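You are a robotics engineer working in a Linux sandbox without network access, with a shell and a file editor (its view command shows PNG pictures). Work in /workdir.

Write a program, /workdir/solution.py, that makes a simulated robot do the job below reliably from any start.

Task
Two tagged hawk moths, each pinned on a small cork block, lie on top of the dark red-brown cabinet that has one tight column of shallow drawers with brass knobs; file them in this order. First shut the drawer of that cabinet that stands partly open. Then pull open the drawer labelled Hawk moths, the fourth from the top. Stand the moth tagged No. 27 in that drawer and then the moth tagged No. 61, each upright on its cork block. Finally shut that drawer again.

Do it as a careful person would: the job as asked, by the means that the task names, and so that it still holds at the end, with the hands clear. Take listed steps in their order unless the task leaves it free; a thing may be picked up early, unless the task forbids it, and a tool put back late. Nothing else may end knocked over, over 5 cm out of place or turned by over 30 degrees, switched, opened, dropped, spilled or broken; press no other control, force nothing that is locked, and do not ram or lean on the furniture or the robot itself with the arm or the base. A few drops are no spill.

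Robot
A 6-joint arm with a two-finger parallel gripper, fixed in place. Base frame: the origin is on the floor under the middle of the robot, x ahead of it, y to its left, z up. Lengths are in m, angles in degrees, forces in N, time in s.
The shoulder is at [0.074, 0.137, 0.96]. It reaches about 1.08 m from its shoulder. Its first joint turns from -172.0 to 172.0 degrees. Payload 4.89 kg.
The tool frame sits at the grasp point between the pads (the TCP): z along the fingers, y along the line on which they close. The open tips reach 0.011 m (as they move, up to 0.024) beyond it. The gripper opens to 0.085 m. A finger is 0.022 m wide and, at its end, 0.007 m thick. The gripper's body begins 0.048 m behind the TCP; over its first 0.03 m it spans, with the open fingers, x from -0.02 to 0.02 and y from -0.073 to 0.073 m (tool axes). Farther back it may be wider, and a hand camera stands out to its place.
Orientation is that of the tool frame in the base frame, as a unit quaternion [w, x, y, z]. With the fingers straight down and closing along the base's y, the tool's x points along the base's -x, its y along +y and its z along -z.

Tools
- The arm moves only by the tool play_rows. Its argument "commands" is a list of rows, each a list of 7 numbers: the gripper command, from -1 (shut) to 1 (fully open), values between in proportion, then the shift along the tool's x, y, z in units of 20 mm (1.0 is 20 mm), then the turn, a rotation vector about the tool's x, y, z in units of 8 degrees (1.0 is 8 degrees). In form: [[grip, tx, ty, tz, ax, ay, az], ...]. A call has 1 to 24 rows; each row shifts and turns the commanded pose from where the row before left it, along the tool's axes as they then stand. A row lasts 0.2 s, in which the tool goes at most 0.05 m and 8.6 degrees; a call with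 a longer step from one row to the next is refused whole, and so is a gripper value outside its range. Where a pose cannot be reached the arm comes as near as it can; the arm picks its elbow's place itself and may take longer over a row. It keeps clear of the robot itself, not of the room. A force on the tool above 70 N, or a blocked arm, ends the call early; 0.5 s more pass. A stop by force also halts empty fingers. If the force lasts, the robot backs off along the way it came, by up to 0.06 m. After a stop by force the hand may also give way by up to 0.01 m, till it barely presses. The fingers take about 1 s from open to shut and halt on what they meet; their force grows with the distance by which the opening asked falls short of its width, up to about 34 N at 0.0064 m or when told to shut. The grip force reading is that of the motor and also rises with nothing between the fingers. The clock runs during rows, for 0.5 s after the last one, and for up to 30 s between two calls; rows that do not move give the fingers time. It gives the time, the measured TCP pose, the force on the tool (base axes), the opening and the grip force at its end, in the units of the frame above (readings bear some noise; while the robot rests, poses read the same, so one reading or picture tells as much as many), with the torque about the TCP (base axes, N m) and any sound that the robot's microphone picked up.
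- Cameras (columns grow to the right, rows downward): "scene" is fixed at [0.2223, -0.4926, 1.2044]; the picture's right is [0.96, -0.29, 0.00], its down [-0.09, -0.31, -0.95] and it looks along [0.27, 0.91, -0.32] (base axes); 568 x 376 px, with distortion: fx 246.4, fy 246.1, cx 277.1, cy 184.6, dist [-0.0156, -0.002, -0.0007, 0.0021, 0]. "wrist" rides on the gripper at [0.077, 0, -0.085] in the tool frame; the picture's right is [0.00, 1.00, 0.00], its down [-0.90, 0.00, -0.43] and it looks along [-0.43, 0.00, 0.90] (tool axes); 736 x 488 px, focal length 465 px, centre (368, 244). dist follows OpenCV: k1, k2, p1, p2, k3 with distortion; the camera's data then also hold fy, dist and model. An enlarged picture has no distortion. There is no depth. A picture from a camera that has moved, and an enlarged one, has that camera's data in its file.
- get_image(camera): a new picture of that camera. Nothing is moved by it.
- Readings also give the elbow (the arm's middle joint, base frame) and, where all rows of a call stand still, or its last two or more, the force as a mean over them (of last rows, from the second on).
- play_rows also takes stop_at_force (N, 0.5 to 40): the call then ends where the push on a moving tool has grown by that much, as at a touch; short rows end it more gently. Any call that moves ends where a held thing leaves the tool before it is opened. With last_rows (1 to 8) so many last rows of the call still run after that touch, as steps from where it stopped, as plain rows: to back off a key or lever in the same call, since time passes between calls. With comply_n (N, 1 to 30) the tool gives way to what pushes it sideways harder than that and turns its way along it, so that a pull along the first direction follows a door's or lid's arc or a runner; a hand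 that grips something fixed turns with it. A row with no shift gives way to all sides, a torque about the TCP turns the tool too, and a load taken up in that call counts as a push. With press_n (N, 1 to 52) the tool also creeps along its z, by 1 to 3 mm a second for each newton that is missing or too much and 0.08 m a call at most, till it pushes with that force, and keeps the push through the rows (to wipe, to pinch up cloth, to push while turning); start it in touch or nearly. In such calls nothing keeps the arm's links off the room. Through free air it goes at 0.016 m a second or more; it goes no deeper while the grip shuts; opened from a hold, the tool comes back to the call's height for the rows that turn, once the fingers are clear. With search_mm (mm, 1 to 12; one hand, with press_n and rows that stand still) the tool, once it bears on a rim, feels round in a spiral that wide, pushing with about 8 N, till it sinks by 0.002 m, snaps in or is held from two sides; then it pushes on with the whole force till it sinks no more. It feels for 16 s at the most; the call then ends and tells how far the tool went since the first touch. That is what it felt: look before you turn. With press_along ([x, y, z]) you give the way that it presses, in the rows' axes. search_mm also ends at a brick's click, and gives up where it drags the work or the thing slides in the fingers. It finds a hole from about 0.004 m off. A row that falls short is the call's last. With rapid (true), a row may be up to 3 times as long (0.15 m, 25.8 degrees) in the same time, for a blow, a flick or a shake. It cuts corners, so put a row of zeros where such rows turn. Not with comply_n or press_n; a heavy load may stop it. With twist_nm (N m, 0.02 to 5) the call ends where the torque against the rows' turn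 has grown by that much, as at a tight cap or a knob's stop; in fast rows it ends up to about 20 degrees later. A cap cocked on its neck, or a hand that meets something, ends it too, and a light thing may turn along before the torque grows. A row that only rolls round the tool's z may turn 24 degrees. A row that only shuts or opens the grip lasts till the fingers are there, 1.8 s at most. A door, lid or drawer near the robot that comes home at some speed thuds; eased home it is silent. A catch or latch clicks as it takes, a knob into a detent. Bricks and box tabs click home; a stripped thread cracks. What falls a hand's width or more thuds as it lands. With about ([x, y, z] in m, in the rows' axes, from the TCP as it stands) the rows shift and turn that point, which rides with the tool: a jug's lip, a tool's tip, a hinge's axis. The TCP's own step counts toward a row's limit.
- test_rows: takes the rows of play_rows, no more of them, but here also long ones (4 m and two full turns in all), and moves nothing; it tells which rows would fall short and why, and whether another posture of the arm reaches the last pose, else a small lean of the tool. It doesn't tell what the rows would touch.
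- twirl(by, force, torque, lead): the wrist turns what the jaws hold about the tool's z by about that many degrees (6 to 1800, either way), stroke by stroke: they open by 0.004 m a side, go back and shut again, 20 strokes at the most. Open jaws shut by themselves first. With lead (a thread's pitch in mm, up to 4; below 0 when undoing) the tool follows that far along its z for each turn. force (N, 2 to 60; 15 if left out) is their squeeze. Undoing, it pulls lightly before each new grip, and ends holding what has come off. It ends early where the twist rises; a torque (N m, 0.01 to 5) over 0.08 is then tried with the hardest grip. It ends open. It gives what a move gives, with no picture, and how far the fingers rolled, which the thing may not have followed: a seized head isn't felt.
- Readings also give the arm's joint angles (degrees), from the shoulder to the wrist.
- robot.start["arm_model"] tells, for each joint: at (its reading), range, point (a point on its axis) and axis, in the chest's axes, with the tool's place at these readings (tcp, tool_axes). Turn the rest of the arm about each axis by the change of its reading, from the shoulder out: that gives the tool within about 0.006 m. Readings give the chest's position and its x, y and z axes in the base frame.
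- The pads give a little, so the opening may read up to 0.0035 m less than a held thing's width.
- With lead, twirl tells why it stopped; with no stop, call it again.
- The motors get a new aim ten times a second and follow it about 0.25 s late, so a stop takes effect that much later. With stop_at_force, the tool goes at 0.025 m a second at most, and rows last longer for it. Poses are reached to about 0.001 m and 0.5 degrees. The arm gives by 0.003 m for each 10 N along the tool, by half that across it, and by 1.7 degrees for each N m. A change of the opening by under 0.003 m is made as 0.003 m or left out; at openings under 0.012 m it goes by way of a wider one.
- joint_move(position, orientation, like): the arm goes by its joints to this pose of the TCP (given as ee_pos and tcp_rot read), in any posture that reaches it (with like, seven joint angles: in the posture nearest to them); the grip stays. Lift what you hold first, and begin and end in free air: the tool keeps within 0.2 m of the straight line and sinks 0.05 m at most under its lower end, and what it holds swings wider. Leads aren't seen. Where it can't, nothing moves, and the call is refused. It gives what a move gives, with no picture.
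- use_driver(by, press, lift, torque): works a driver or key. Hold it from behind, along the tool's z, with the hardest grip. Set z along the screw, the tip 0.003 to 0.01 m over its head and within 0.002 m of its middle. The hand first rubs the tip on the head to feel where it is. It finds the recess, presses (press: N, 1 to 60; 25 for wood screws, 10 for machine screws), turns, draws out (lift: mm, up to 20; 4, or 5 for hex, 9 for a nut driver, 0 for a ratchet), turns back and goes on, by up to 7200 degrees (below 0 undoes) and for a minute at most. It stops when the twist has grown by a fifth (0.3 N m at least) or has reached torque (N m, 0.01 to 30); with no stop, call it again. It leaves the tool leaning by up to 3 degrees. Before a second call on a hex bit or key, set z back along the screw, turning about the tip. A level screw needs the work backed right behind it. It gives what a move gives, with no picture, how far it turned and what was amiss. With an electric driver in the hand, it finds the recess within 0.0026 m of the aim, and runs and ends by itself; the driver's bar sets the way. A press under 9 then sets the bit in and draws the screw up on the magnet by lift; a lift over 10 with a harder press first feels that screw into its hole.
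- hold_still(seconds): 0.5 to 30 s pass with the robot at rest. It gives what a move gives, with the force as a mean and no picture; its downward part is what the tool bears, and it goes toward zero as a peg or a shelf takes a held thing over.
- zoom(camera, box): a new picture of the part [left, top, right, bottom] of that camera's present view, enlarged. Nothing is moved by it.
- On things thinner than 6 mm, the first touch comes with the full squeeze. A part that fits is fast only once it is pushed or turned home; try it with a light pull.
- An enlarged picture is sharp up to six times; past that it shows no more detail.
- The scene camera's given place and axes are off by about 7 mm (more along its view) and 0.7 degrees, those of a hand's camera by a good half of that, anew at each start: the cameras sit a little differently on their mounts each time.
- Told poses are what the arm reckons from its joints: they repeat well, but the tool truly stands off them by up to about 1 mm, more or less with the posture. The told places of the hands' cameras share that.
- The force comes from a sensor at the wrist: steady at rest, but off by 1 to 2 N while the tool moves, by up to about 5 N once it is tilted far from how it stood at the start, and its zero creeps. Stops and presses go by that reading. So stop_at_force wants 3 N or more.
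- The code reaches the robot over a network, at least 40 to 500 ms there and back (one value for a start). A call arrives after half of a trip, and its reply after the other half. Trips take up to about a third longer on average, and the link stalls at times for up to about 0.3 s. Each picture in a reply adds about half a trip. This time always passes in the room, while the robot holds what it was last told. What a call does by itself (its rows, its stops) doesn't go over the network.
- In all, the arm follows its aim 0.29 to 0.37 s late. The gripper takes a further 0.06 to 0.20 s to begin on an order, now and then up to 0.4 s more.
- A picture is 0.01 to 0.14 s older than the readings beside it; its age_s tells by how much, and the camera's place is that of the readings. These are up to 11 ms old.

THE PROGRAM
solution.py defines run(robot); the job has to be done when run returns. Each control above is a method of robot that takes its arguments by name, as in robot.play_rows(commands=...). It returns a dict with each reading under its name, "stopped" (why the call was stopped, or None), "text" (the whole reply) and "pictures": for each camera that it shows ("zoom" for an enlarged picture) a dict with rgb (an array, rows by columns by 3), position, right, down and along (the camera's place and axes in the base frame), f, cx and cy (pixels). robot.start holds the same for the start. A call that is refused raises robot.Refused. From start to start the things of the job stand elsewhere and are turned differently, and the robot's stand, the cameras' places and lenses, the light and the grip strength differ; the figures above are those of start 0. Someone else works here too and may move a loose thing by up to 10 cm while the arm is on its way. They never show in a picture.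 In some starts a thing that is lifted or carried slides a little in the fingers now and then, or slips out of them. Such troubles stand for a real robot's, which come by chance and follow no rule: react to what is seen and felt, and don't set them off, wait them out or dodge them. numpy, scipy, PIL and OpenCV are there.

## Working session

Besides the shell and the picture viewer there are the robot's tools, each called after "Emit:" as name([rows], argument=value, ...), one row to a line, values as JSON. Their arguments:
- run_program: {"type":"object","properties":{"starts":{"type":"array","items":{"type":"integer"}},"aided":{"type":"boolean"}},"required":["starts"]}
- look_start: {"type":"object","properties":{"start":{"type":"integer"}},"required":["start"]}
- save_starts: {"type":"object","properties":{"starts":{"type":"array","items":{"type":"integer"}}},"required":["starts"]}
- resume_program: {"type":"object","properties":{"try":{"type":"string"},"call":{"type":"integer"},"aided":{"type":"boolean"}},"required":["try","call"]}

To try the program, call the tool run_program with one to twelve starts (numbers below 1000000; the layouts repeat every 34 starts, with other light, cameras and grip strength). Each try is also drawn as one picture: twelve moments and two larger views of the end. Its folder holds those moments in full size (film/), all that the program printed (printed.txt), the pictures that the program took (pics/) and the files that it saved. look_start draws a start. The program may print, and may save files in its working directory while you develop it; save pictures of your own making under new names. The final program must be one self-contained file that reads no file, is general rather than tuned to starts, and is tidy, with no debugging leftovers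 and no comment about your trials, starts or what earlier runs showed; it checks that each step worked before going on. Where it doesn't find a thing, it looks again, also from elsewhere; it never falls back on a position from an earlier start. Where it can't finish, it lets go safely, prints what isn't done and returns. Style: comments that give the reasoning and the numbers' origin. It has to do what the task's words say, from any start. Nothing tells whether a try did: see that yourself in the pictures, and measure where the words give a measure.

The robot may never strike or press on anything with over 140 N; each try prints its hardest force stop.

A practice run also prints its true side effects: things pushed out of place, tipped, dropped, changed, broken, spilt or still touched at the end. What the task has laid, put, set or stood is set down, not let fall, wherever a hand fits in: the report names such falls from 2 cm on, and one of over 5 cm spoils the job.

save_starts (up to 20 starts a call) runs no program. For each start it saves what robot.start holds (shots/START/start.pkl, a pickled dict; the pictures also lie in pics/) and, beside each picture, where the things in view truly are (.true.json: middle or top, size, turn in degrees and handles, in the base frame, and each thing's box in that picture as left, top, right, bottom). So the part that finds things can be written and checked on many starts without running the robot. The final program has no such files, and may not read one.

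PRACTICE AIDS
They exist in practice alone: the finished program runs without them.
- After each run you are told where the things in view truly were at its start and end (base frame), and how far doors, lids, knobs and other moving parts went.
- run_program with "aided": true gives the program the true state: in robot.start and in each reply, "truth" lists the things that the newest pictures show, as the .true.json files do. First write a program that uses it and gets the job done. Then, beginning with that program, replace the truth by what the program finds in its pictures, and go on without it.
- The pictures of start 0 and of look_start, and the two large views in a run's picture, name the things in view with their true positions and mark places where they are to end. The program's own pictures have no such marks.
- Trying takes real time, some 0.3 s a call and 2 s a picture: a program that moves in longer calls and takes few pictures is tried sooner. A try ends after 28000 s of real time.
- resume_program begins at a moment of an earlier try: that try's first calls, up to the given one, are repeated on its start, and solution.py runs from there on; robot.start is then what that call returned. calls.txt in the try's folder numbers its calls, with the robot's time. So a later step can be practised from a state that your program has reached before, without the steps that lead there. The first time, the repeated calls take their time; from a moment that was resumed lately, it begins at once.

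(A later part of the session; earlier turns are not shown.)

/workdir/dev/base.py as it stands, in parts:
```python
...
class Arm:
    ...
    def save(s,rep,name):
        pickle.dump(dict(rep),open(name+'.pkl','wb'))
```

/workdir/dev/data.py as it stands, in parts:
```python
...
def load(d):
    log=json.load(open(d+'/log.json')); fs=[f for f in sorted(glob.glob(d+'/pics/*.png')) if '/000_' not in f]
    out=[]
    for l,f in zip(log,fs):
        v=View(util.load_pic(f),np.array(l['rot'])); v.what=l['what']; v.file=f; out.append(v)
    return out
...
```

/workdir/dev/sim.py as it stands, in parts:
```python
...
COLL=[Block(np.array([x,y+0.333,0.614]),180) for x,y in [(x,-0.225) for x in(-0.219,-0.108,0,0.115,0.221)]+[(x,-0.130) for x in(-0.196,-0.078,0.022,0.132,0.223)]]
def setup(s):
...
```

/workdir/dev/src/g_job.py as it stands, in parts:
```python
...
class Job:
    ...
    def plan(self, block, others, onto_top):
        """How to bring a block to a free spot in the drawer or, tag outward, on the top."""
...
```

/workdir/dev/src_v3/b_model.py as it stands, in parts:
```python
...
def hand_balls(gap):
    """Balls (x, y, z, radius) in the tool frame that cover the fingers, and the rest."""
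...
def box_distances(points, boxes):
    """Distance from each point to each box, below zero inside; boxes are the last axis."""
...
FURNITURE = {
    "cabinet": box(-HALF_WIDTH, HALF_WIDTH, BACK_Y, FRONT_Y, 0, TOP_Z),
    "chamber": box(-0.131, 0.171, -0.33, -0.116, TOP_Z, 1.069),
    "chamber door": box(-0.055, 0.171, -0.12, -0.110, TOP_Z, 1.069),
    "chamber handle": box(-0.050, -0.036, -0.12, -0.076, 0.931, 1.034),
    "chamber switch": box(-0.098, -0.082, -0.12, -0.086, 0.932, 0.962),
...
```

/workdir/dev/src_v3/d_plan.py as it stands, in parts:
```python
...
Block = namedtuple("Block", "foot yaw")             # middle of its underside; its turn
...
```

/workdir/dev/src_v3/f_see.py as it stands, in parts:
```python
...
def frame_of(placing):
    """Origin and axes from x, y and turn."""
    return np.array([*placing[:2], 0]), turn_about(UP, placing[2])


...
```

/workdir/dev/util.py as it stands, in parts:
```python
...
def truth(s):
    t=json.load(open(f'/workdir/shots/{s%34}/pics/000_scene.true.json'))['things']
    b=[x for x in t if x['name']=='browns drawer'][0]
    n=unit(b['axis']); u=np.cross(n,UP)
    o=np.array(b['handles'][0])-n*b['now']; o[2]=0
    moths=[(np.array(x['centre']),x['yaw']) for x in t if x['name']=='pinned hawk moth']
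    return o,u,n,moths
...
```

View /workdir/dev/t.png

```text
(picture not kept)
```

```bash
cd /workdir; cat dev/src/d_plan.py
```

```text
# ---------------------------------------------------------------- choosing poses

Block = namedtuple("Block", "foot yaw")             # middle of its underside; its turn
Stroke = namedtuple("Stroke", "pos rot")            # TCP pose with the drawer shut
# The block's width, and that plus what a skew adds; the fingers' opening; the TCP's pose.
Grasp = namedtuple("Grasp", "width widest skew gap pos rot")
# The way's poses end over the spot; from there the TCP comes down to the end by feel.
Transfer = namedtuple("Transfer", "grasp positions rots end")


def block_axes(block):
    return turn_about(UP, block.yaw)


def among(block, others, within=0.03):
    """Whether one of the others is at the same place; two blocks are never as near as 0.03 m."""
    return any(np.linalg.norm(block.foot - other.foot) < within for other in others)


def block_obstacle(block):
    return np.array([*(block.foot + UP * PIN_Z / 2), *BLOCK[:2] / 2, PIN_Z / 2, block.yaw])


def block_balls():
    """Balls (x, y, z, radius) in a specimen's own frame that cover it."""
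    xs, ys = combinations([-0.022, 0, 0.022], [-0.018, 0, 0.018])
    return np.array([(x, y, 0.006, 0.0085) for x, y in zip(xs, ys)] + [(0, 0, WING_Z, PIN_Z - WING_Z)])


def back_off(rot):
    """The way from a block: between up and back along the fingers, till these are over the pin."""
    return 0.07 * unit(UP - rot[..., 2])


def strain(body, joints, clearance):
    """Cost of postures for coming within 0.025 m of things or 15 degrees of a joint's limit.

    All costs are scaled so that 1 is about as bad as a hand that leans by 45 degrees."""
    return 60 * np.maximum(0.025 - clearance, 0) + 0.04 * np.maximum(15 - body.slack(joints), 0)


def in_line_of_sight(eyes, points, obstacles):
    """For each eye: whether nothing stands between it and the points."""
    share = np.linspace(0.03, 0.95, 40)[:, None, None, None]
    rays = points + share * (eyes[:, None] - points)
    return box_distances(rays, list(obstacles.values())).min(axis=(0, 2, 3)) > 0


def framed(seen):
    """Whether points, in the camera's axes, are in the picture and clear of the open fingers.

    The limits leave half a block to spare at 0.4 m."""
    across, down = np.abs(seen[..., 0]) / seen[..., 2], seen[..., 1] / seen[..., 2]
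    return (across < 0.72) & (np.abs(down) < 0.46) & ((down < 0.12) | (across < 0.27))


def plan_view(arm, obstacles, points, eyes, costs, roll=None):
    """The best posture for seeing the points from one of the eyes, or None.

    A roll, if given, is the wanted turn of the picture; 0 has it upside down."""
    eye, rolls, tip, pan = combinations(np.arange(len(eyes)), np.arange(-180, 180, 20.0), [-14, 0, 14], [-20, 0, 20])
    ahead = unit(points.mean(axis=0) - eyes)[eye]
    right = unit(np.cross(UP - 0.01 * OUT, ahead))      # the small tilt allows for looking straight down
    camera = np.stack([right, np.cross(ahead, right), ahead], axis=-1)
    camera = camera @ turn_about(UP, rolls) @ turn_about(ALONG, tip) @ turn_about(OUT, pan)
    shows_all = framed((points - eyes[eye, None]) @ camera).all(axis=1)
    rot = camera @ CAMERA_AXES.T
    joints = arm.body.joints(eyes[eye] - rot @ CAMERA_AT, rot)
    # Among equally good eyes, take the shortest move and the most central picture.
    cost = costs[eye] + 0.003 * np.abs(joints - arm.joints()).max(axis=1) + 0.004 * np.hypot(tip, pan)
    if roll is not None:
        cost += 0.015 * np.abs(wrap(rolls - roll))
    usable = np.flatnonzero(shows_all & (arm.body.slack(joints) > 1))
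    for batch in np.array_split(usable[np.argsort(cost[usable])], len(usable) // 400 + 1):
        clearance = arm.body.clearance(joints[batch], FULL_GAP, obstacles)
        total = np.where(clearance > 0.012, cost[batch] + strain(arm.body, joints[batch], clearance), np.inf)
        if np.isfinite(total).any():
            return joints[batch[np.argmin(total)]]
    return None


def eyes_around(middle, distances, bearings, heights):
    """Places around a point: bearing 0 is along x, height is the angle over the level."""
    distance, bearing, height = combinations(distances, np.radians(bearings), np.radians(heights))
    way = np.stack([np.cos(height) * np.cos(bearing), np.cos(height) * np.sin(bearing), np.sin(height)], axis=-1)
    return middle + distance[:, None] * way


def best_stroke(arm, index, openings, span, pos, rot, gap, cost):
    """Of TCP poses for a shut drawer, the best that can ride with it over the span."""
    alive, worst = np.arange(len(pos)), np.zeros(len(pos))
    touching = ("cabinet", ("front", index), ("knob", index))
    # The hand comes from, and leaves to, 0.05 m back along the fingers.
    states = [(span[0], -0.05 * rot[:, :, 2]), (span[1], -0.05 * rot[:, :, 2])]
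    states += [(out, 0) for out in np.linspace(*span, 7)]
    for out, backed_off in states:
        state = np.array(openings, float)
        state[index] = out
        joints = arm.body.joints((pos + out * OUT + backed_off)[alive], rot[alive])
        clearance = arm.body.clearance(joints, gap, cabinet_obstacles(state), touching)
        worst[alive] = np.maximum(worst[alive], strain(arm.body, joints, clearance))
        alive = alive[(clearance > 0.006) & (arm.body.slack(joints) > 1)]
    for i in alive[np.argsort((cost + worst)[alive])]:
        joints = arm.body.joints(pos[i] + np.linspace(*span, 20)[:, None] * OUT, rot[i])
        if np.abs(np.diff(joints, axis=0)).max() < 15:      # no joint wraps round on the way
            return Stroke(pos[i], rot[i])
    return None


def plan_push(arm, index, openings, span):
    """Shut finger tips on the drawer's front, beside the knob."""
    x, yaw, pitch, roll = combinations([-0.05, 0.05], np.arange(-45, 46, 15.0), np.arange(0, 61, 10.0),
                                       np.arange(0, 360, 30.0))
    rot = turn_about(UP, yaw) @ turn_about(ALONG, 90 + pitch) @ turn_about(UP, roll)
    tip = tip_reach(0)
    pos = x[:, None] * ALONG + DRAWER_Z[index] * UP - tip * rot[:, :, 2]
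    # The two tips together are 0.022 by 0.015 m; their foremost corner meets the front.
    pos[:, 1] = FRONT_Y + np.abs(rot[:, 1]) @ [0.011, 0.0075, tip]
    slant = np.degrees(np.arccos(np.minimum(-rot[:, 1, 2], 1)))
    travel = np.abs(arm.body.joints(pos + span[0] * OUT, rot) - arm.joints()).max(axis=1)
    cost = (slant / 50) ** 2 + 0.004 * travel
    keep = slant < 63       # more aslant, the push would be mostly across the fingers
    return best_stroke(arm, index, openings, span, pos[keep], rot[keep], 0.0, cost[keep])


def plan_pull(arm, index, openings, span, gap):
    """Pads on the rim of the knob's head: they close at a right angle to its stem."""
    roll, slant = combinations(np.arange(0, 360, 10.0), np.arange(-60, 61, 5.0))
    rot = turn_about(OUT, roll) @ turn_about(ALONG, 90.0) @ turn_about(OUT, slant)
    # As deep as leaves 0.004 m between the tips' corner and the drawer's front.
    depth = (-FRONT_Y - 0.004 - 0.011 * np.abs(rot[:, 1, 0])) / -rot[:, 1, 2]
    pos = DRAWER_Z[index] * UP + (depth - tip_reach(2 * KNOB_RADIUS))[:, None] * rot[:, :, 2]
    travel = np.abs(arm.body.joints(pos + span[0] * OUT, rot) - arm.joints()).max(axis=1)
    return best_stroke(arm, index, openings, span, pos, rot, gap, (slant / 50) ** 2 + 0.004 * travel)


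def grasps(body, block, obstacles, support, vary):
    """Ways to take a block by two opposite sides, the best first; vary() alters their costs.

    The fingers close level, and lean about that line where reach or room asks for it."""
    side, skew, lean, slide, spare = combinations([0, 90, 180, 270], np.arange(-35, 36, 7.0), np.arange(-70, 71, 5.0),
                                                  np.arange(-2, 3) * 0.008, [0.009, 0.020])
    width = np.where(side % 180 == 0, BLOCK[1], BLOCK[0])
    # Fingers (0.022 m wide) that come askew need more room and hold by their edges only.
    askew = np.radians(np.abs(skew))
    widest = width / np.cos(askew) + 0.022 * np.tan(askew)
    gap = np.minimum(np.round((widest + spare) / 0.003) * 0.003, FULL_GAP)
    level = turn_about(UP, block.yaw + side + skew)
    rot = level @ turn_about(OUT, 180 + lean)
    # The tips' lowest corner ends 0.002 m over the support; the part of the pads
    # that is beside the block is centred on it.
    x, back = combinations(np.linspace(-0.011, 0.011, 9), np.linspace(0, 0.02, 11))
    pad = x[:, None] * rot[:, None, :, 0] + (tip_reach(width)[:, None] - back)[..., None] * rot[:, None, :, 2]
    height = 0.002 - pad[..., 2].min(axis=1)
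    beside = (pad[..., 2] + height[:, None] < BLOCK[2])[..., None]
    pos = block.foot + slide[:, None] * level[:, :, 0] - (pad * beside).sum(axis=1) / beside.sum(axis=1)
    pos[:, 2] = block.foot[2] + height
    # Best is upright, square and central, with room to spare and away from the wing tips.
    cost = vary((lean / 45) ** 2 + 0.7 * (skew != 0) + np.abs(skew) / 14 + (slide / 0.012) ** 2
                + 40 * (0.02 - spare) + 0.15 * (side % 180 > 0))
    cost[gap < widest + 0.005] = np.inf
    for opening in np.unique(gap):
        mine = np.flatnonzero((gap == opening) & (cost < np.inf))
        worst = np.zeros(len(mine))
        for share in (0, 0.3, 0.65, 1):
            joints = body.joints(pos[mine] + share * back_off(rot[mine]), rot[mine])
            clearance = body.clearance(joints, opening, obstacles, (support,))
            fits = (clearance > 0.003) & (body.slack(joints) > 1)
            mine, worst = mine[fits], np.maximum(worst, strain(body, joints, clearance))[fits]
        failed = np.setdiff1d(np.flatnonzero(gap == opening), mine)
        cost[mine] += worst
        cost[failed] = np.inf
    return [Grasp(width[i], widest[i], skew[i], gap[i], pos[i], rot[i]) for i in np.argsort(cost) if cost[i] < np.inf]


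class Carry:
    """Level ways for a block in one grasp.  A corner is x, y, z of its foot and its turn."""

    def __init__(self, body, block, grasp, obstacles):
        self.body, self.block, self.grasp, self.obstacles = body, block, grasp, obstacles
        # Skewed fingers may or may not turn the block square to them; leave room for both.
        balls = block_balls()
        middles = [block.foot + balls[:, :3] @ turn_about(UP, block.yaw + turn).T for turn in {0, grasp.skew}]
        self.load = np.vstack([np.column_stack([(points - grasp.pos) @ grasp.rot, balls[:, 3]]) for points in middles])

    def poses(self, corners):
        spin = turn_about(UP, corners[:, 3] - self.block.yaw)
        return corners[:, :3] + spin @ (self.grasp.pos - self.block.foot), spin @ self.grasp.rot

    @staticmethod
    def steps(corners):
        """0.018 m and 5 degrees a row: slow enough for the arm to keep to the corners."""
        corners = np.array(corners)
        legs = np.diff(corners, axis=0)
        counts = np.maximum(np.linalg.norm(legs[:, :3], axis=1) / 0.018, np.abs(legs[:, 3]) / 5).astype(int) + 2
        return np.vstack([corners[:1]] + [np.linspace(a, b, n)[1:] for a, b, n in zip(corners, corners[1:], counts)])

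    def clear(self, corners, end, support):
        """Whether the way is free; the margin grows with the distance from its tight end."""
        way = self.steps(corners)
        joints = self.body.joints(*self.poses(way))
        if self.body.slack(joints).min() < 1 or np.abs(np.diff(joints, axis=0)).max(initial=0) > 14:
            return False
        away = np.linalg.norm(way[:, :3] - end, axis=1)
        need = np.minimum(0.003 + 0.12 * np.maximum(away - 0.04, 0), 0.012)
        return bool(np.all(self.body.clearance(joints, self.grasp.widest, self.obstacles, support, self.load) >= need))

    def exits(self, support):
        """Ways from the block's place to free air over the open drawer, low ones first.

        Where something hangs over it, the block is first drawn out just off its support."""
        x, y, z = self.block.foot
        rim = 0 if support == "cabinet" else FLOOR_DROP + RIM_RISE
        # Lifts: over the bare support, over another moth, over the chamber.
        draws = ((0, 0), (0, 0.04), (-0.035, 0.02), (0.035, 0.02), (-0.05, 0))
        for high, (aside, forth) in itertools.product((0.02, PIN_Z + 0.02, 0.21), draws):
            way = [(x, y, z + 0.006), (x + aside, y + forth, z + 0.008)] if aside or forth else []
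            way = [(*point, self.block.yaw) for point in [*way, (x + aside, y + forth, z + rim + high)]]
            if self.clear(way, self.block.foot, (support,)):
                # Leave the top well inside the drawer's width, so that nothing can fall past it.
                for end_x, end_y in ((np.clip(x + aside, -0.19, 0.19), 0.05), (-0.22, 0.07), (x + aside, 0.14)):
                    end = (end_x, max(end_y, y + forth), *way[-1][2:])
                    if self.clear([way[-1], end], self.block.foot, (support,)):
                        yield [*way, end]

    def entry(self, start, spot, support):
        """Corners from a place in free air to over the spot, or None."""
        x, y, z = spot.foot
        over = z + (PIN_Z + 0.02 if support == "cabinet" else FLOOR_DROP + RIM_RISE + 0.02)
        # Turn either way round: on the way, before it, or with a swing out from the cabinet.
        turn = wrap(spot.yaw - start[3])
        for yaw in (start[3] + turn, start[3] + turn - np.copysign(360, turn)):
            for way in ([], [(*start[:3], yaw)], [(x, max(y, start[1]) + 0.05, over + 0.05, yaw)],
                        [(x, max(y, start[1]) + 0.05, over + 0.05, start[3])]):
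                corners = [*way, (x, y, over, yaw)]
                if abs(yaw - start[3]) < 270 and self.clear([start, *corners, (x, y, z + 0.012, yaw)], spot.foot, ()):
                    return corners
        return None


def plan_transfer(body, block, support, spots, spot_support, obstacles, vary):
    """A grasp, a way and a spot that suit each other, or None.

    Spots are rows of x, y, z, turn and cost; obstacles do not include the block."""
    for grasp in grasps(body, block, obstacles, support, vary)[:150]:
        carry = Carry(body, block, grasp, obstacles)
        exits = list(itertools.islice(carry.exits(support), 3))
        if not exits:
            continue
        ends, end_rots = carry.poses(spots)
        alive, cost = np.arange(len(spots)), vary(spots[:, 4] + 0.001 * np.abs(wrap(spots[:, 3] - block.yaw)))
        for share in (0, 0.5, 1):
            joints = body.joints((ends + share * back_off(end_rots))[alive], end_rots[alive])
            clearance = body.clearance(joints, grasp.gap, obstacles, (spot_support,))
            cost[alive] += strain(body, joints, clearance) / 2
            alive = alive[(clearance > 0.006) & (body.slack(joints) > 1)]
        # Spots next in rank are much alike, so every fifth is tried.
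        for i, leave in itertools.product(alive[np.argsort(cost[alive])][:30:5], exits):
            spot = Block(spots[i, :3], spots[i, 3])
            arrive = carry.entry(leave[-1], spot, spot_support)
            if arrive is not None:
                way = carry.steps([(*block.foot, block.yaw), *leave, *arrive])[1:]
                return Transfer(grasp, *carry.poses(way), ends[i])
    return None


def free_spots(xs, ys, z, yaws, yaw_costs, obstacles, support):
    """Places for a block as rows of x, y, z, turn and cost; roomy ones cost least."""
    x, y, turn = combinations(xs, ys, np.arange(len(yaws)))
    feet = np.column_stack([x, y, np.full(len(x), z)])
    balls = block_balls()
    outline = feet[:, None] + balls[:, :3] @ np.swapaxes(turn_about(UP, yaws[turn]), 1, 2)
    others = [thing for name, thing in obstacles.items() if name != support]
    room = (box_distances(outline, others) - balls[:, 3:]).min(axis=(1, 2))
    cost = yaw_costs[turn] + 110 * np.maximum(0.028 - room, 0)      # an open finger needs 0.028 m
    return np.column_stack([feet, yaws[turn], cost])[room > 0.006]
```

```bash
cd /workdir; cat dev/src/c_arm.py
```

```text
# ---------------------------------------------------------------- moving

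class Arm:
    """Moves the tool by rows and knows where it is, in the work frame."""

    def __init__(self, robot):
        self.robot, self.body = robot, Body(robot.start)
        self.reading = robot.start
        self.grip = 1.0
        self.aim = self._told_pose()        # the commanded pose, which rows go on from
        self.random = np.random.default_rng(0)

    def _told_pose(self):
        w, x, y, z = self.reading["tcp_rot"]
        return np.array(self.reading["ee_pos"]), Rotation.from_quat([x, y, z, w]).as_matrix()

    def _to_work(self, pos, rot):
        return (pos - self.body.origin) @ self.body.axes, self.body.axes.T @ rot

    def pose(self):
        return self._to_work(*self._told_pose())

    def aimed_pose(self):
        return self._to_work(*self.aim)

    def joints(self):
        return np.delete(self.reading["joint angles"], 2)       # the third is no joint

    def force(self):
        return np.array(self.reading["ft_force"]) @ self.body.axes

    def gap(self):
        return self.reading["finger_gap"]

    def set_gap(self, gap):
        self.grip = float(np.clip(2 * gap / FULL_GAP - 1, -1, 1))
        self.reading = self.robot.play_rows(commands=[[self.grip, 0, 0, 0, 0, 0, 0]])

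    def rest(self, seconds=0.5):
        self.reading = self.robot.hold_still(seconds=seconds)

    def _rows(self, positions, rots):
        """Rows (in units of 0.02 m and 8 degrees) through poses, and the poses in the base frame."""
        pos = np.vstack([self.aim[0], positions @ self.body.axes.T + self.body.origin])
        rot = np.concatenate([self.aim[1][None], self.body.axes @ rots])
        shifts = np.einsum("nij,ni->nj", rot[:-1], np.diff(pos, axis=0)) / 0.02
        turns = Rotation.from_matrix(np.swapaxes(rot[:-1], 1, 2) @ rot[1:]).as_rotvec(degrees=True) / 8
        return np.column_stack([np.full(len(shifts), self.grip), shifts, turns]).tolist(), pos, rot

    def follow(self, positions, rots, **options):
        """Go through poses, one a row.  Gives the reason if the move ended early."""
        for first in range(0, len(positions), 24):
            rows, pos, rot = self._rows(positions[first:first + 24], rots[first:first + 24])
            try:
                self.reading = self.robot.play_rows(commands=rows, **options)
            except self.robot.Refused as refusal:
                return str(refusal)
            if self.reading["stopped"] or "out of reach" in self.reading["text"]:
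                self.aim = self._told_pose()
                return self.reading["stopped"] or "a row fell short"
            self.aim = pos[-1], rot[-1]
        return None

    def line(self, pos, rot=None, speed=0.12, **options):
        """Go straight, at a speed in m/s; a row lasts 0.2 s.  Gives the reason if it ended early."""
        start, start_rot = self.aimed_pose()
        positions, rots = straight(start, start_rot, pos, start_rot if rot is None else rot, 0.2 * speed, 6.0)
        return self.follow(positions[1:], rots[1:], **options)

    def shift(self, by, speed=0.12, **options):
        return self.line(self.aimed_pose()[0] + by, speed=speed, **options)

    def settle(self, pos, rot):
        """In free air, take out what is left of the error, down to the arm's own 1 mm."""
        for _ in range(2):
            now, now_rot = self.pose()
            if np.linalg.norm(now - pos) < 0.001 and angle_between(now_rot, rot) < 0.5:
                return
            self.aim = self._told_pose()
            self.line(pos, rot)

    def go(self, goal, obstacles):
        """Go to a posture by a way that is clear of the obstacles; False if that fails."""
        for _ in range(3):
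            way = self._route(goal, obstacles)
            if way is None:
                return False
            stopped = None
            for start, end in zip(way, way[1:]):
                # A row may go 0.05 m and 8.6 degrees; stay a quarter below that.
                pos, rot = self.body.pose(np.linspace(start, end, 21))
                count = 20 * max(np.linalg.norm(np.diff(pos, axis=0), axis=1).max() / 0.036,
                                 angle_between(rot[:-1], rot[1:]).max() / 6.5, np.abs(end - start).max() / 140)
                stopped = stopped or self.follow(*self.body.pose(np.linspace(start, end, int(count) + 2)[1:]))
            # A joint far from its goal means that the arm has changed its posture.
            if not stopped and np.abs(self.joints() - goal).max() < 10:
                return True
            DEV.note("EARLY", stopped, self.joints(), goal.round(0))
            self.aim = self._told_pose()
        return False

    def _route(self, goal, obstacles):
        """Postures from here to the goal with free straight lines between them, or None.

        Two random trees grow toward each other; then corners are cut."""
        body, gap = self.body, self.gap()
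        start = np.clip(self.joints(), body.low, body.high)
        ends = np.array([start, goal])
        at_ends = body.clearance(ends, gap, obstacles) - 0.002

        def free(a, b):
            # Keep 0.02 m for the corners that the lagging arm cuts; less near a tight end.
            joints = np.linspace(a, b, int(np.abs(b - a).max() / 1.5) + 2)
            away = np.abs(joints[:, None] - ends).max(axis=2)
            need = np.minimum(0.02, (at_ends + 0.0006 * away).min(axis=1))
            return bool(np.all(body.clearance(joints, gap, obstacles) >= need))

        if free(start, goal):
            return [start, goal]
        trees = [[start]], [[goal]]         # each node is kept as the whole way to it
        for tree, end in zip(trees, ends):
            # Chance seldom finds the way out of a nook; mostly it is up, out or back.
            pos, rot = body.pose(end)
            for way_out in (UP, OUT, unit(UP + OUT), -rot[:, 2]):
                branch = [end]
                for node in body.joints(pos + np.outer([0.04, 0.09, 0.16], way_out), np.array(3 * [rot])):
                    if body.slack(node) < 1 or not free(branch[-1], node):
                        break
                    branch = branch + [node]
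                    tree.append(branch)
        # The trees take turns to step toward a random posture, ever farther off the direct way.
        for attempt in range(2500):
            grown, other = trees[attempt % 2], trees[1 - attempt % 2]
            spread = 15 + attempt % 500 / 10
            target = start + self.random.random() * (goal - start) + self.random.normal(0, spread, 6)
            branch = min(grown, key=lambda nodes: np.linalg.norm(nodes[-1] - target))
            step = np.clip(target, body.low + 1, body.high - 1) - branch[-1]
            node = branch[-1] + step * min(1, self.random.uniform(8, 40) / np.abs(step).max())
            if free(branch[-1], node):
                grown.append(branch + [node])
                facing = min(other, key=lambda nodes: np.linalg.norm(nodes[-1] - node))
                if free(node, facing[-1]):
                    way = (grown[-1] + facing[::-1])[::-1 if attempt % 2 else 1]
                    break
        else:
            return None
        short = [0]
        while short[-1] < len(way) - 1:
            short.append(next((i for i in range(len(way) - 1, short[-1] + 1, -1)
                               if free(way[short[-1]], way[i])), short[-1] + 1))
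        return [way[i] for i in short]
```

```bash
cd /workdir; cat dev/sim.py | head -80; python3 - <<'EOF'
import json,glob
seen=set()
for f in sorted(glob.glob('/workdir/shots/*/*.true.json')+glob.glob('/workdir/shots/*/pics/*.true.json')):
    d=json.load(open(f))
    things=d if isinstance(d,list) else d.get('things',d)
    for t in things:
        n=t.get('name','')
        if ('relax' in n or 'hawk moth' in n) and n not in seen:
            seen.add(n); print(f,t)
EOF
```

```text
"""Planning-only simulation of the job with true places, all layouts."""
import pickle,time,sys
exec(compile(''.join(open(f'src/{f}.py').read() for f in ['a_head','b_model','c_arm','d_plan','e_view','f_see','g_job']),'all2.py','exec'))
import util
class D:
    def __getattr__(s,n): return lambda *a: None
DEV=D()
class Fake:
    Refused=KeyError
    def __init__(s,start): s.start=start
COLL=[Block(np.array([x,y+0.333,0.614]),180) for x,y in [(x,-0.225) for x in(-0.219,-0.108,0,0.115,0.221)]+[(x,-0.130) for x in(-0.196,-0.078,0.022,0.132,0.223)]]
def setup(s):
    st=pickle.load(open(f'../shots/{s}/start.pkl','rb')); o,u,n,m=util.truth(s)
    job=Job(Fake(st)); arm=job.arm; arm.reading=dict(st); b=arm.body
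    yaw=np.degrees(np.arctan2(u[1],u[0])); job.true=(np.array([o[0],o[1],yaw]))
    job.bl=[Block(np.array([(c-o)@u,(c-o)@n,TOP_Z]),wrap(y-yaw)) for c,y in m]
    job.log=[]
    def put(q):
        arm.reading['joint angles']=list(np.insert(q,2,0)); p,R=b.pose(q); p=p@b.axes.T+b.origin; R=b.axes@R
        x,y,z,w=Rotation.from_matrix(R).as_quat(); arm.reading['ee_pos']=p; arm.reading['tcp_rot']=[w,x,y,z]; arm.aim=(p,R)
    def follow(P,R,**k):
        if len(P): put(b.joints(P[-1],R[-1]))
    def set_gap(g): arm.reading['finger_gap']=g
    r0=arm._route
    def route(goal,ob):
        t=time.time()
        try: w=r0(goal,ob)
        except Trouble: job.log.append('NOROUTE(%s)'%sys._getframe(3).f_code.co_name); raise
        if time.time()-t>3: job.log.append('slow%.0f(%s)'%(time.time()-t,sys._getframe(3).f_code.co_name))
        return w
    arm._route=route; arm.follow=follow; arm.set_gap=set_gap; arm.put=put
    class V: pass
    def picture():
        v=V(); p,R=arm.pose(); v.eye=p+R@CAMERA_AT; v.axes=R@CAMERA_AXES; return v
    job.picture=picture
    return job
def shows(v,b):
    s=(b.foot+WING_Z*UP-v.eye)@v.axes; a,d=abs(s[0]/s[2]),s[1]/s[2]
    return a<0.75 and abs(d)<0.48 and (d<0.12 or a<0.27) and unit(v.eye-b.foot)[2]>0.64 and in_line_of_sight(v.eye[None],b.foot+WING_Z*UP+np.array([[0.015,0,0],[-0.015,0,0],[0,0.015,0],[0,-0.015,0]]),{0:FURNITURE['chamber']})[0]
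def transfer(job,b,others):
    arm=job.arm; g,P,R,end=job.plan(b,others,False); spot=Block(end-R[-1]@g.rot.T@(g.pos-b.foot),b.yaw+np.degrees(Rotation.from_matrix(R[-1]@g.rot.T).as_rotvec()[2]))
    arm.set_gap(g.gap); arm.go(job.body.joints(g.pos+back_off(g.rot),g.rot),job.obstacles())
    p,r=arm.pose(); s=(b.foot+WING_Z*UP-p-r@CAMERA_AT); el=np.degrees(np.arcsin(-unit(s)[2]))
    arm.follow(end[None],R[-1:]); n=arm.pose()[0]; job.let_go(g)
    job.log.append('lean %.0f sk %.0f el %.0f %s%s|'%(np.degrees(np.arccos(min(1,-g.rot[2,2]))),g.skew,el,(spot.foot[:2]*100).round().astype(int),'' if np.linalg.norm(arm.pose()[0]-n)>0.06 else ' NOBACK'))
    return spot
if __name__=='__main__':
  for s in map(int,sys.argv[1:] or range(34)):
    job=setup(s); arm=job.arm; t=time.time()
    try:
        arm.go(np.array([-45.,-18,103,97,90,0]),{})
        if s in(0,7,19,23,27,31,29): arm.go(np.array([0.,-18,103,97,90,0]),{})
        job.recalibrate=lambda d: True; job.note_openings=lambda v: range(12)
        assert job.study_fronts(None,job.true); job.log.append('v%d'%len(job.label_views))
        job.openings[2]=0.12; job.shut_open_drawers()
        arm.set_gap=lambda g: arm.reading.__setitem__('finger_gap',g or 0.022); arm.rest=lambda:0
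        job.open_drawer(); arm.set_gap=lambda g: arm.reading.__setitem__('finger_gap',g)
        job.openings[3]=0.333
        seen=[]
        specimens_in_drawer=lambda v,a,z: (seen.append(v) or list(job.collection or COLL),[])
        job.survey_drawer(); job.log.append('eye %s'%seen[0].eye.round(2))
        bl=list(job.bl); moths_on_top=lambda v: [b for b in bl if shows(v,b)]
        job.enlarged=lambda v,p: v; read_tag=lambda v,b: '27'
        job.find_moths(); job.log.append('tags %s'%[int(bool(job.read(bl[i],[bl[1-i]]))) for i in(0,1)])
        for k in(0,1):
            job.collection=list(COLL)
            for i in(k,1-k):
                job.collection.append(transfer(job,bl[i],[bl[1-i]] if i==k else [])); job.look_into_drawer(1)
        job.shut_drawer(3)
    except Trouble as e: job.log.append('TROUBLE '+str(e))
    print(s,'t%.0f'%(time.time()-t),*job.log,flush=True)
/workdir/shots/0/pics/000_scene.true.json {'name': 'hawk moths drawer', 'centre': [1.05, -0.088, 0.625], 'handles': [[0.908, 0.053, 0.641]], 'moves': 'slides', 'axis': [-0.71, 0.71, 0.0], 'now': 0.0, 'shut_open': [0.0, 0.346], 'box': [422, 318, 428, 338]}
/workdir/shots/0/pics/000_scene.true.json {'name': 'pinned hawk moth', 'centre': [0.764, -0.153, 0.9], 'size': [0.056, 0.048, 0.024], 'yaw': -112.0, 'tilt': 0, 'foot_top_z': [0.888, 0.912], 'box': [440, 234, 477, 257]}
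/workdir/shots/0/pics/000_scene.true.json {'name': 'relaxing chamber switch', 'centre': [0.916, -0.082, 0.947], 'handles': [[0.912, -0.077, 0.944]], 'moves': 'turns', 'axis': [0.71, 0.71, 0.0], 'pivot': [0.926, -0.091, 0.953], 'now': -0.0, 'shut_open': [0.0, 50.0], 'box': [474, 203, 487, 209]}
/workdir/shots/10/pics/000_scene.true.json {'name': 'relaxing chamber door', 'centre': [0.635, -0.624, 0.982], 'handles': [[0.537, -0.588, 0.981]], 'moves': 'turns', 'axis': [0.0, 0.0, -1.0], 'pivot': [0.75, -0.624, 0.888], 'now': 0.0, 'shut_open': [0.0, 110.0], 'box': [302, 129, 326, 211]}
/workdir/shots/12/pics/000_scene.true.json {'name': 'relaxing chamber', 'centre': [0.55, -0.677, 0.978], 'size': [0.3, 0.214, 0.18], 'yaw': -180.0, 'tilt': 0, 'foot_top_z': [0.888, 1.068], 'box': [283, 114, 358, 165]}
```

```bash
cd /workdir; cat dev/touchtest2.py 2>/dev/null || cat dev/touchtest*.py | head -60; ls dev; cat dev/data.py | head -60
```

```text
_run0=run
def run(robot):
    import sys
    state={'job':None,'last':None}
    init0=Job.__init__
    def init(self,r): init0(self,r); state['job']=self
    Job.__init__=init
    class Spy:
        def __getattr__(s,n): return getattr(robot,n)
        def play_rows(s,**k):
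            r=robot.play_rows(**k); job=state['job']
            if True:
                t=robot.get_image(camera='scene').get('truth'); t2=robot.get_image(camera='wrist').get('truth')
                t=t['things'] if isinstance(t,dict) and 'things' in t else t
                if isinstance(t,dict): t=sum((v['things'] if isinstance(v,dict) else v for v in t.values()),[])
                t2=t2['things'] if isinstance(t2,dict) and 'things' in t2 else t2
                if isinstance(t2,dict): t2=sum((v['things'] if isinstance(v,dict) else v for v in t2.values()),[])
                t=list(t)+list(t2)
                w=[repr(x['now']) for x in t if x['name']=='whites drawer'][:1]
                names=[]; f=sys._getframe(1)
                while f is not None and len(names)<4: names.append(f.f_code.co_name); f=f.f_back
                pos=(np.array(r['ee_pos'])-job.body.origin)@job.body.axes
                DEV.note('SPY',w,names,len(k['commands']),pos.round(3),np.round(r['ft_force'],1),r['joint angles'],(r['stopped'] or '')[:50])
            return r
    _run0(Spy())
def _stop(self,tag): raise Trouble('end of test')
Job.file_moth=_stop
all.py
base.py
blindtest.py
build.sh
cal.pkl
collect1.py
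data.py
devhooks.py
droptest.py
e1.py
e2.py
ed.py
final_59b8.py
final_v4.py
m_scene_0.png
m_scene_1.png
m_scene_2.png
m_wrist_0.png
m_wrist_1.png
m_wrist_2.png
m_wrist_3.png
mont.py
n.sh
o1.txt
o2.txt
offline.py
sheet.py
sim.py
src
src_v1
src_v2
src_v3
summ.py
t.png
t1.py
t10.py
t11.py
t12.py
t13.py
t14.py
t15.py
t16.py
t17.py
t18.py
t2.png
t2.py
t20.py
t21.py
t22.py
t23.py
t24.py
t25.py
t26.py
t27.py
t28.py
t29.py
t3.py
t30.py
t31.py
t4.py
t5.py
t6.py
t7.py
t8.py
t9.py
tags.pkl
touchtest.py
touchtest2.py
util.py
verify.py
import glob,json,os,re,pickle,time,sys
PARTS=['a_head','b_model','c_arm','d_plan','e_view']+[p for p in ['f_see'] if os.path.exists(f'src/{p}.py')]
exec(compile(''.join(open(f'src/{f}.py').read() for f in PARTS),'all.py','exec'))
open('all.py','w').write(''.join(open(f'src/{f}.py').read() for f in PARTS))
import util
def frame(s):
    o,u,n,m=util.truth(s); ax=np.column_stack([u,n,UP]); yaw=np.degrees(np.arctan2(u[1],u[0]))
    return o,ax,[Block(np.array([(c-o)@u,(c-o)@n,TOP_Z]),wrap(y-yaw)) for c,y in m]
def load(d):
    log=json.load(open(d+'/log.json')); fs=[f for f in sorted(glob.glob(d+'/pics/*.png')) if '/000_' not in f]
    out=[]
    for l,f in zip(log,fs):
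        v=View(util.load_pic(f),np.array(l['rot'])); v.what=l['what']; v.file=f; out.append(v)
    return out
def runs(pat='00[56]'):
    for d in sorted(glob.glob(f'../runs/{pat}_start*')):
        yield int(d.split('start')[1]),d
def bgr(a): return np.clip(a,0,255).astype('u1')[...,::-1].copy()
def load2(d):
    "views of a job run, placed as the job had them at the end"
    log=[json.loads(l) for l in open(d+'/views.jsonl')]; fs=[f for f in sorted(glob.glob(d+'/pics/*.png')) if '/000_' not in f]
    out=[]
    for l,f in zip(log,fs):
        v=View(util.load_pic(f),np.array(l['rot'])); v.what=l['what']; v.file=f; v.log=l
        v.place(np.array(l['origin']),np.array(l['axes']),np.array(l['mount'])); out.append(v)
    return out
```

```bash
cd /workdir/dev; cat > t40.py <<'EOF'
import sys
from sim import *
import sim
job=setup(4); b=job.body; b.origin,b.axes=frame_of(job.true); job.openings[3]=0.333
job.collection=list(COLL)+[Block(np.array([-0.06,0.05,0.614]),180)]
blk=[x for x in job.bl if x.foot[1]>-0.1][0]; print(blk)
rng=np.random.default_rng(1)
for k in range(8):
    bb=Block(blk.foot+[*rng.normal(0,0.0007,2)*(k>0),0],blk.yaw+rng.normal(0,1)*(k>0))
    g,P,R,end=job.plan(bb,[],False)
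    feet=P-(R@g.rot.T)@(g.pos-bb.foot)
    print('z',g.rot[:,2].round(3),'y',g.rot[:,1].round(3),'pos',g.pos.round(4),'gap',g.gap,'w',g.width,'sk',g.skew)
    print('   feet',(feet[:7]*1000).round().astype(int).tolist())
    f,body=hand_balls(g.widest); balls=np.vstack([f,body])
    for name in('chamber switch','chamber handle','chamber'):
        out=[]
        for p,r in zip(np.vstack([g.pos,P[:6]]),np.concatenate([g.rot[None],R[:6]])):
            d=box_distances(p+balls[:,:3]@r.T,[FURNITURE[name]])[:,0]-balls[:,3]
            out.append('%.0f(%d)'%(d.min()*1000,d.argmin()))
        if k<2: print('   ',name,*out)
EOF
OMP_NUM_THREADS=1 python3 t40.py
```

```text
Block(foot=array([-0.077, -0.066,  0.888]), yaw=np.float64(125.0))
z [ 0.242 -0.346 -0.906] y [0.819 0.574 0.   ] pos [-0.0797 -0.0622  0.9137] gap 0.069 w 0.048 sk 0.0
   feet [[-77, -66, 906], [-77, -66, 923], [-77, -66, 940], [-77, -66, 958], [-77, -66, 976], [-77, -66, 993], [-77, -66, 1010]]
    chamber switch 4(5) -2(4) -8(0) -8(0) 2(1) 18(2) 35(2)
    chamber handle 12(38) 13(38) 14(9) 14(9) 14(9) 14(9) 14(9)
    chamber 22(3) 22(3) 22(3) 22(3) 22(3) 22(3) 22(3)
z [ 0.245 -0.344 -0.906] y [0.815 0.58  0.   ] pos [-0.0806 -0.0616  0.9137] gap 0.069 w 0.048 sk 0.0
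   feet [[-78, -65, 894], [-78, -52, 895], [-78, -39, 895], [-78, -25, 896], [-78, -25, 908], [-78, -10, 908], [-78, 5, 908]]
    chamber switch 4(5) 3(5) 12(4) 24(3) 36(3) 33(3) 48(3)
    chamber handle 14(38) 14(38) 21(38) 31(38) 43(38) 43(38) 56(38)
    chamber 22(3) 22(3) 36(3) 49(3) 62(3) 62(3) 78(3)
z [ 0.245 -0.345 -0.906] y [0.815 0.579 0.   ] pos [-0.0801 -0.0618  0.9137] gap 0.069 w 0.048 sk 0.0
   feet [[-77, -66, 906], [-77, -66, 923], [-77, -66, 940], [-77, -66, 958], [-77, -66, 976], [-77, -66, 993], [-77, -66, 1010]]
z [ 0.246 -0.344 -0.906] y [0.814 0.581 0.   ] pos [-0.0795 -0.0622  0.9137] gap 0.069 w 0.048 sk 0.0
   feet [[-77, -66, 906], [-77, -66, 923], [-77, -66, 940], [-77, -66, 958], [-77, -66, 976], [-77, -66, 993], [-77, -66, 1010]]
z [ 0.239 -0.348 -0.906] y [0.824 0.567 0.   ] pos [-0.0801 -0.0623  0.9137] gap 0.069 w 0.048 sk 0.0
   feet [[-78, -66, 906], [-78, -66, 923], [-78, -66, 940], [-78, -66, 958], [-78, -66, 976], [-78, -66, 993], [-78, -66, 1010]]
z [ 0.241 -0.347 -0.906] y [0.822 0.569 0.   ] pos [-0.0792 -0.0622  0.9137] gap 0.069 w 0.048 sk 0.0
   feet [[-77, -66, 906], [-77, -66, 923], [-77, -66, 940], [-77, -66, 958], [-77, -66, 976], [-77, -66, 993], [-77, -66, 1010]]
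z [ 0.242 -0.346 -0.906] y [0.819 0.574 0.   ] pos [-0.0802 -0.0624  0.9137] gap 0.069 w 0.048 sk 0.0
   feet [[-78, -66, 906], [-78, -66, 923], [-78, -66, 940], [-78, -66, 958], [-78, -66, 976], [-78, -66, 993], [-78, -66, 1010]]
z [ 0.248 -0.342 -0.906] y [0.809 0.588 0.   ] pos [-0.0799 -0.0613  0.9137] gap 0.069 w 0.048 sk 0.0
   feet [[-77, -65, 906], [-77, -65, 923], [-77, -65, 940], [-77, -65, 958], [-77, -65, 976], [-77, -65, 993], [-77, -65, 1010]]
```

View /workdir/runs/018_start140/pics/119_wrist.png

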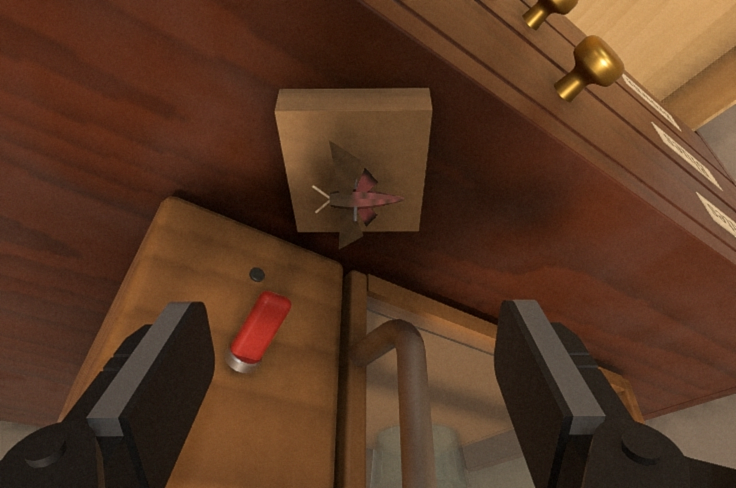

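```bash
cd /workdir/runs/018_start148; ls pics | grep png | tr '\n' ' '; echo; sed -n 56,90p calls.txt | tr '\n' ';'; ls film
```

```text
000_scene.png 000_wrist.png 003_wrist.png 008_wrist.png 013_wrist.png 021_wrist.png 034_wrist.png 054_wrist.png 059_wrist.png 064_wrist.png 069_wrist.png 070_zoom.png 075_wrist.png 076_zoom.png 082_wrist.png 092_wrist.png 098_wrist.png 113_wrist.png 118_wrist.png 124_wrist.png 137_wrist.png 141_wrist.png 153_wrist.png 
56 112.9 s play_rows;57 114.0 s play_rows;58 115.2 s hold_still;59 115.5 s get_image;60 115.8 s zoom;61 118.6 s play_rows;62 124.4 s play_rows;63 127.9 s play_rows;64 129.1 s hold_still;65 129.4 s get_image;66 133.2 s play_rows;67 134.9 s play_rows;68 136.4 s play_rows;69 138.3 s play_rows;70 141.3 s play_rows;71 142.6 s play_rows;72 143.8 s hold_still;73 144.1 s get_image;74 148.3 s play_rows;75 152.4 s play_rows;76 153.5 s play_rows;77 154.8 s hold_still;78 155.0 s get_image;79 158.9 s play_rows;80 161.3 s play_rows;81 167.0 s play_rows;82 171.9 s play_rows;83 176.2 s play_rows;84 177.7 s play_rows;85 179.6 s play_rows;86 181.5 s play_rows;87 185.2 s play_rows;88 186.7 s play_rows;89 187.9 s hold_still;90 188.2 s get_image;00_0s.png
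01_22s.png
02_36s.png
03_58s.png
04_81s.png
05_101s.png
06_114s.png
07_141s.png
08_172s.png
09_207s.png
10_234s.png
11_277s.png
```

```bash
cd /workdir/dev; cat t24.py | head -40; echo ------; cat t28.py | head -40; echo -----; cat t29.py | head -40; echo ----; cat t30.py | head -40; python3 - <<'EOF'
import util,numpy as np
for s in range(34):
    o,u,n,m=util.truth(s); yaw=np.degrees(np.arctan2(u[1],u[0]))
    print(s,[(int((c-o)@u*1000),int((c-o)@n*1000),int((y-yaw+180)%360-180)) for c,y in m],end='; ')
EOF
```

```text
from data import *
ims=[]
for a in sys.argv[1:]:
    d,w=a.split(':')
    for v in load2('../runs/'+d):
        if v.what in w.split(','):
            im=bgr(v.rgb); im=cv2.resize(im,None,fx=0.62,fy=0.62,interpolation=cv2.INTER_AREA)
            cv2.putText(im,v.file[8:-4].replace('/pics','')+' t%.0f'%v.log['t'],(3,14),0,0.5,(0,255,255)); ims.append(im)
cv2.imwrite('t.png',util.tile(ims,4))
------
from offline import *
import json,glob
arm,bl=setup(29); b=arm.body
for base in (30,35,40,42.5,45,57):
    print(base,[b.clearance(np.array([base,sh,103,97,90,0.]),0.085,{}).round(3)[0] for sh in (-18,-14,-10,-5,0)])
for s in range(34):
    j=json.load(open(glob.glob(f'/workdir/shots/{s}/pics/*scene.json')[0])) if glob.glob(f'/workdir/shots/{s}/pics/*scene.json') else None
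    import pickle
    d=pickle.load(open(f'/workdir/shots/{s}/start.pkl','rb'))
    print(s,np.round(d['pictures']['scene']['position'],3),np.round(d['pictures']['scene']['along'],2),np.round(d['chest position'],3))
-----
from data import *
ims=[]
for d in sys.argv[1:]:
    vs=[v for v in load2('../runs/'+d) if v.what=='look_into_drawer'][-1:]
    for v in vs:
        im=bgr(v.colours(sheet(np.array([0,0.09,0.626]),-ALONG,OUT,(0.54,0.26),0.0006)))
        cv2.putText(im,d,(3,14),0,0.5,(0,255,255)); ims.append(im)
cv2.imwrite('t.png',util.tile(ims,2))
----
from data import *
src=open('src/f_see.py').read()
src=src[src.index('def read_tag'):].replace("    return TAG_ORDER[np.argmax(matches)] if","    return matches\n    return TAG_ORDER[np.argmax(matches)] if")
exec(src)
out=[]
for d in sorted(glob.glob('../runs/012_*')):
    line=[l for l in open(d+'/notes.txt') if l.startswith('moths')][0]
    bl=[Block(np.array([int(a)/1000,int(b)/1000,TOP_Z]),float(c)) for a,b,c in re.findall(r'\((-?\d+) (-?\d+) (-?\d+)\)',line)]
    for v in load2(d):
        if v.what=='enlarged':
            b=min(bl,key=lambda b: np.linalg.norm(v.project(b.foot)-v.centre))
            m=read_tag(v,b); f=unit(v.eye-b.foot)@-block_axes(b)[:,1]
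            out.append('%.2f:%s'%(f,None if m is None else np.sort(m).round(2)))
print(*out)
0 [(-248, -43, -157), (-255, -142, -99)]; 1 [(-67, -48, -57), (-221, -193, -58)]; 2 [(1, -66, 160), (-211, -155, 24)]; 3 [(-6, -45, -54), (-199, -316, 29)]; 4 [(-207, -221, -60), (-77, -66, 125)]; 5 [(-35, -58, -119), (-193, -105, -20)]; 6 [(-164, -59, -174), (-255, -205, -10)]; 7 [(-190, -217, -101), (-255, -147, 3)]; 8 [(-251, -214, 105), (-182, -367, -58)]; 9 [(-19, -64, -63), (-249, -306, -93)]; 10 [(-96, -52, -4), (-228, -323, -16)]; 11 [(-182, -206, 80), (-80, -51, 81)]; 12 [(-171, -195, -95), (-180, -69, -66)]; 13 [(-174, -201, -99), (-213, -305, -18)]; 14 [(12, -64, -167), (-198, -350, 115)]; 15 [(-226, -230, 31), (-178, -77, 46)]; 16 [(-256, -63, 164), (-253, -260, 22)]; 17 [(-221, -66, 149), (-255, -347, 22)]; 18 [(-191, -118, -99), (-8, -55, 70)]; 19 [(43, -70, 82), (-210, -311, -124)]; 20 [(-216, -226, -136), (-180, -320, -126)]; 21 [(-104, -46, -173), (-252, -352, -18)]; 22 [(-179, -264, 65), (-235, -102, 116)]; 23 [(-171, -63, -173), (-243, -87, -180)]; 24 [(-185, -221, 30), (-76, -58, -45)]; 25 [(-13, -44, -76), (-231, -212, 132)]; 26 [(-102, -73, 7), (-224, -217, 38)]; 27 [(-236, -253, -147), (-173, -149, 82)]; 28 [(-107, -66, -110), (-200, -280, -31)]; 29 [(-65, -59, -114), (-225, -157, 67)]; 30 [(25, -67, 169), (-248, -87, 83)]; 31 [(-51, -65, 129), (-225, -246, 26)]; 32 [(-199, -59, -180), (-186, -150, 113)]; 33 [(-215, -103, -82), (-193, -188, 172)]; 
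```

```bash
cd /workdir/runs/018_start148; python3 -c "
from PIL import Image
ns=['pics/064_wrist.png','pics/082_wrist.png','pics/092_wrist.png','pics/098_wrist.png']
o=Image.new('RGB',(736*2,488*2))
for k,n in enumerate(ns): o.paste(Image.open(n),(736*(k%2),488*(k//2)))
o.save('/workdir/dev/t.png')"; cat pics/082_wrist.json; echo; cat pics/098_wrist.json
```

```text
{"position": [0.2367, -0.6416, 1.0239], "right": [0.0828, 0.9966, -0.0013], "down": [0.6346, -0.0516, 0.7711], "along": [0.7684, -0.0646, -0.6367], "f": 464.7, "cx": 368.0, "cy": 244.0, "age_s": 0.013}
{"position": [0.3167, -0.5524, 1.0774], "right": [0.9929, -0.1188, 0.0001], "down": [-0.1145, -0.9569, 0.267], "along": [-0.0315, -0.2651, -0.9637], "f": 464.7, "cx": 368.0, "cy": 244.0, "age_s": 0.017}
```

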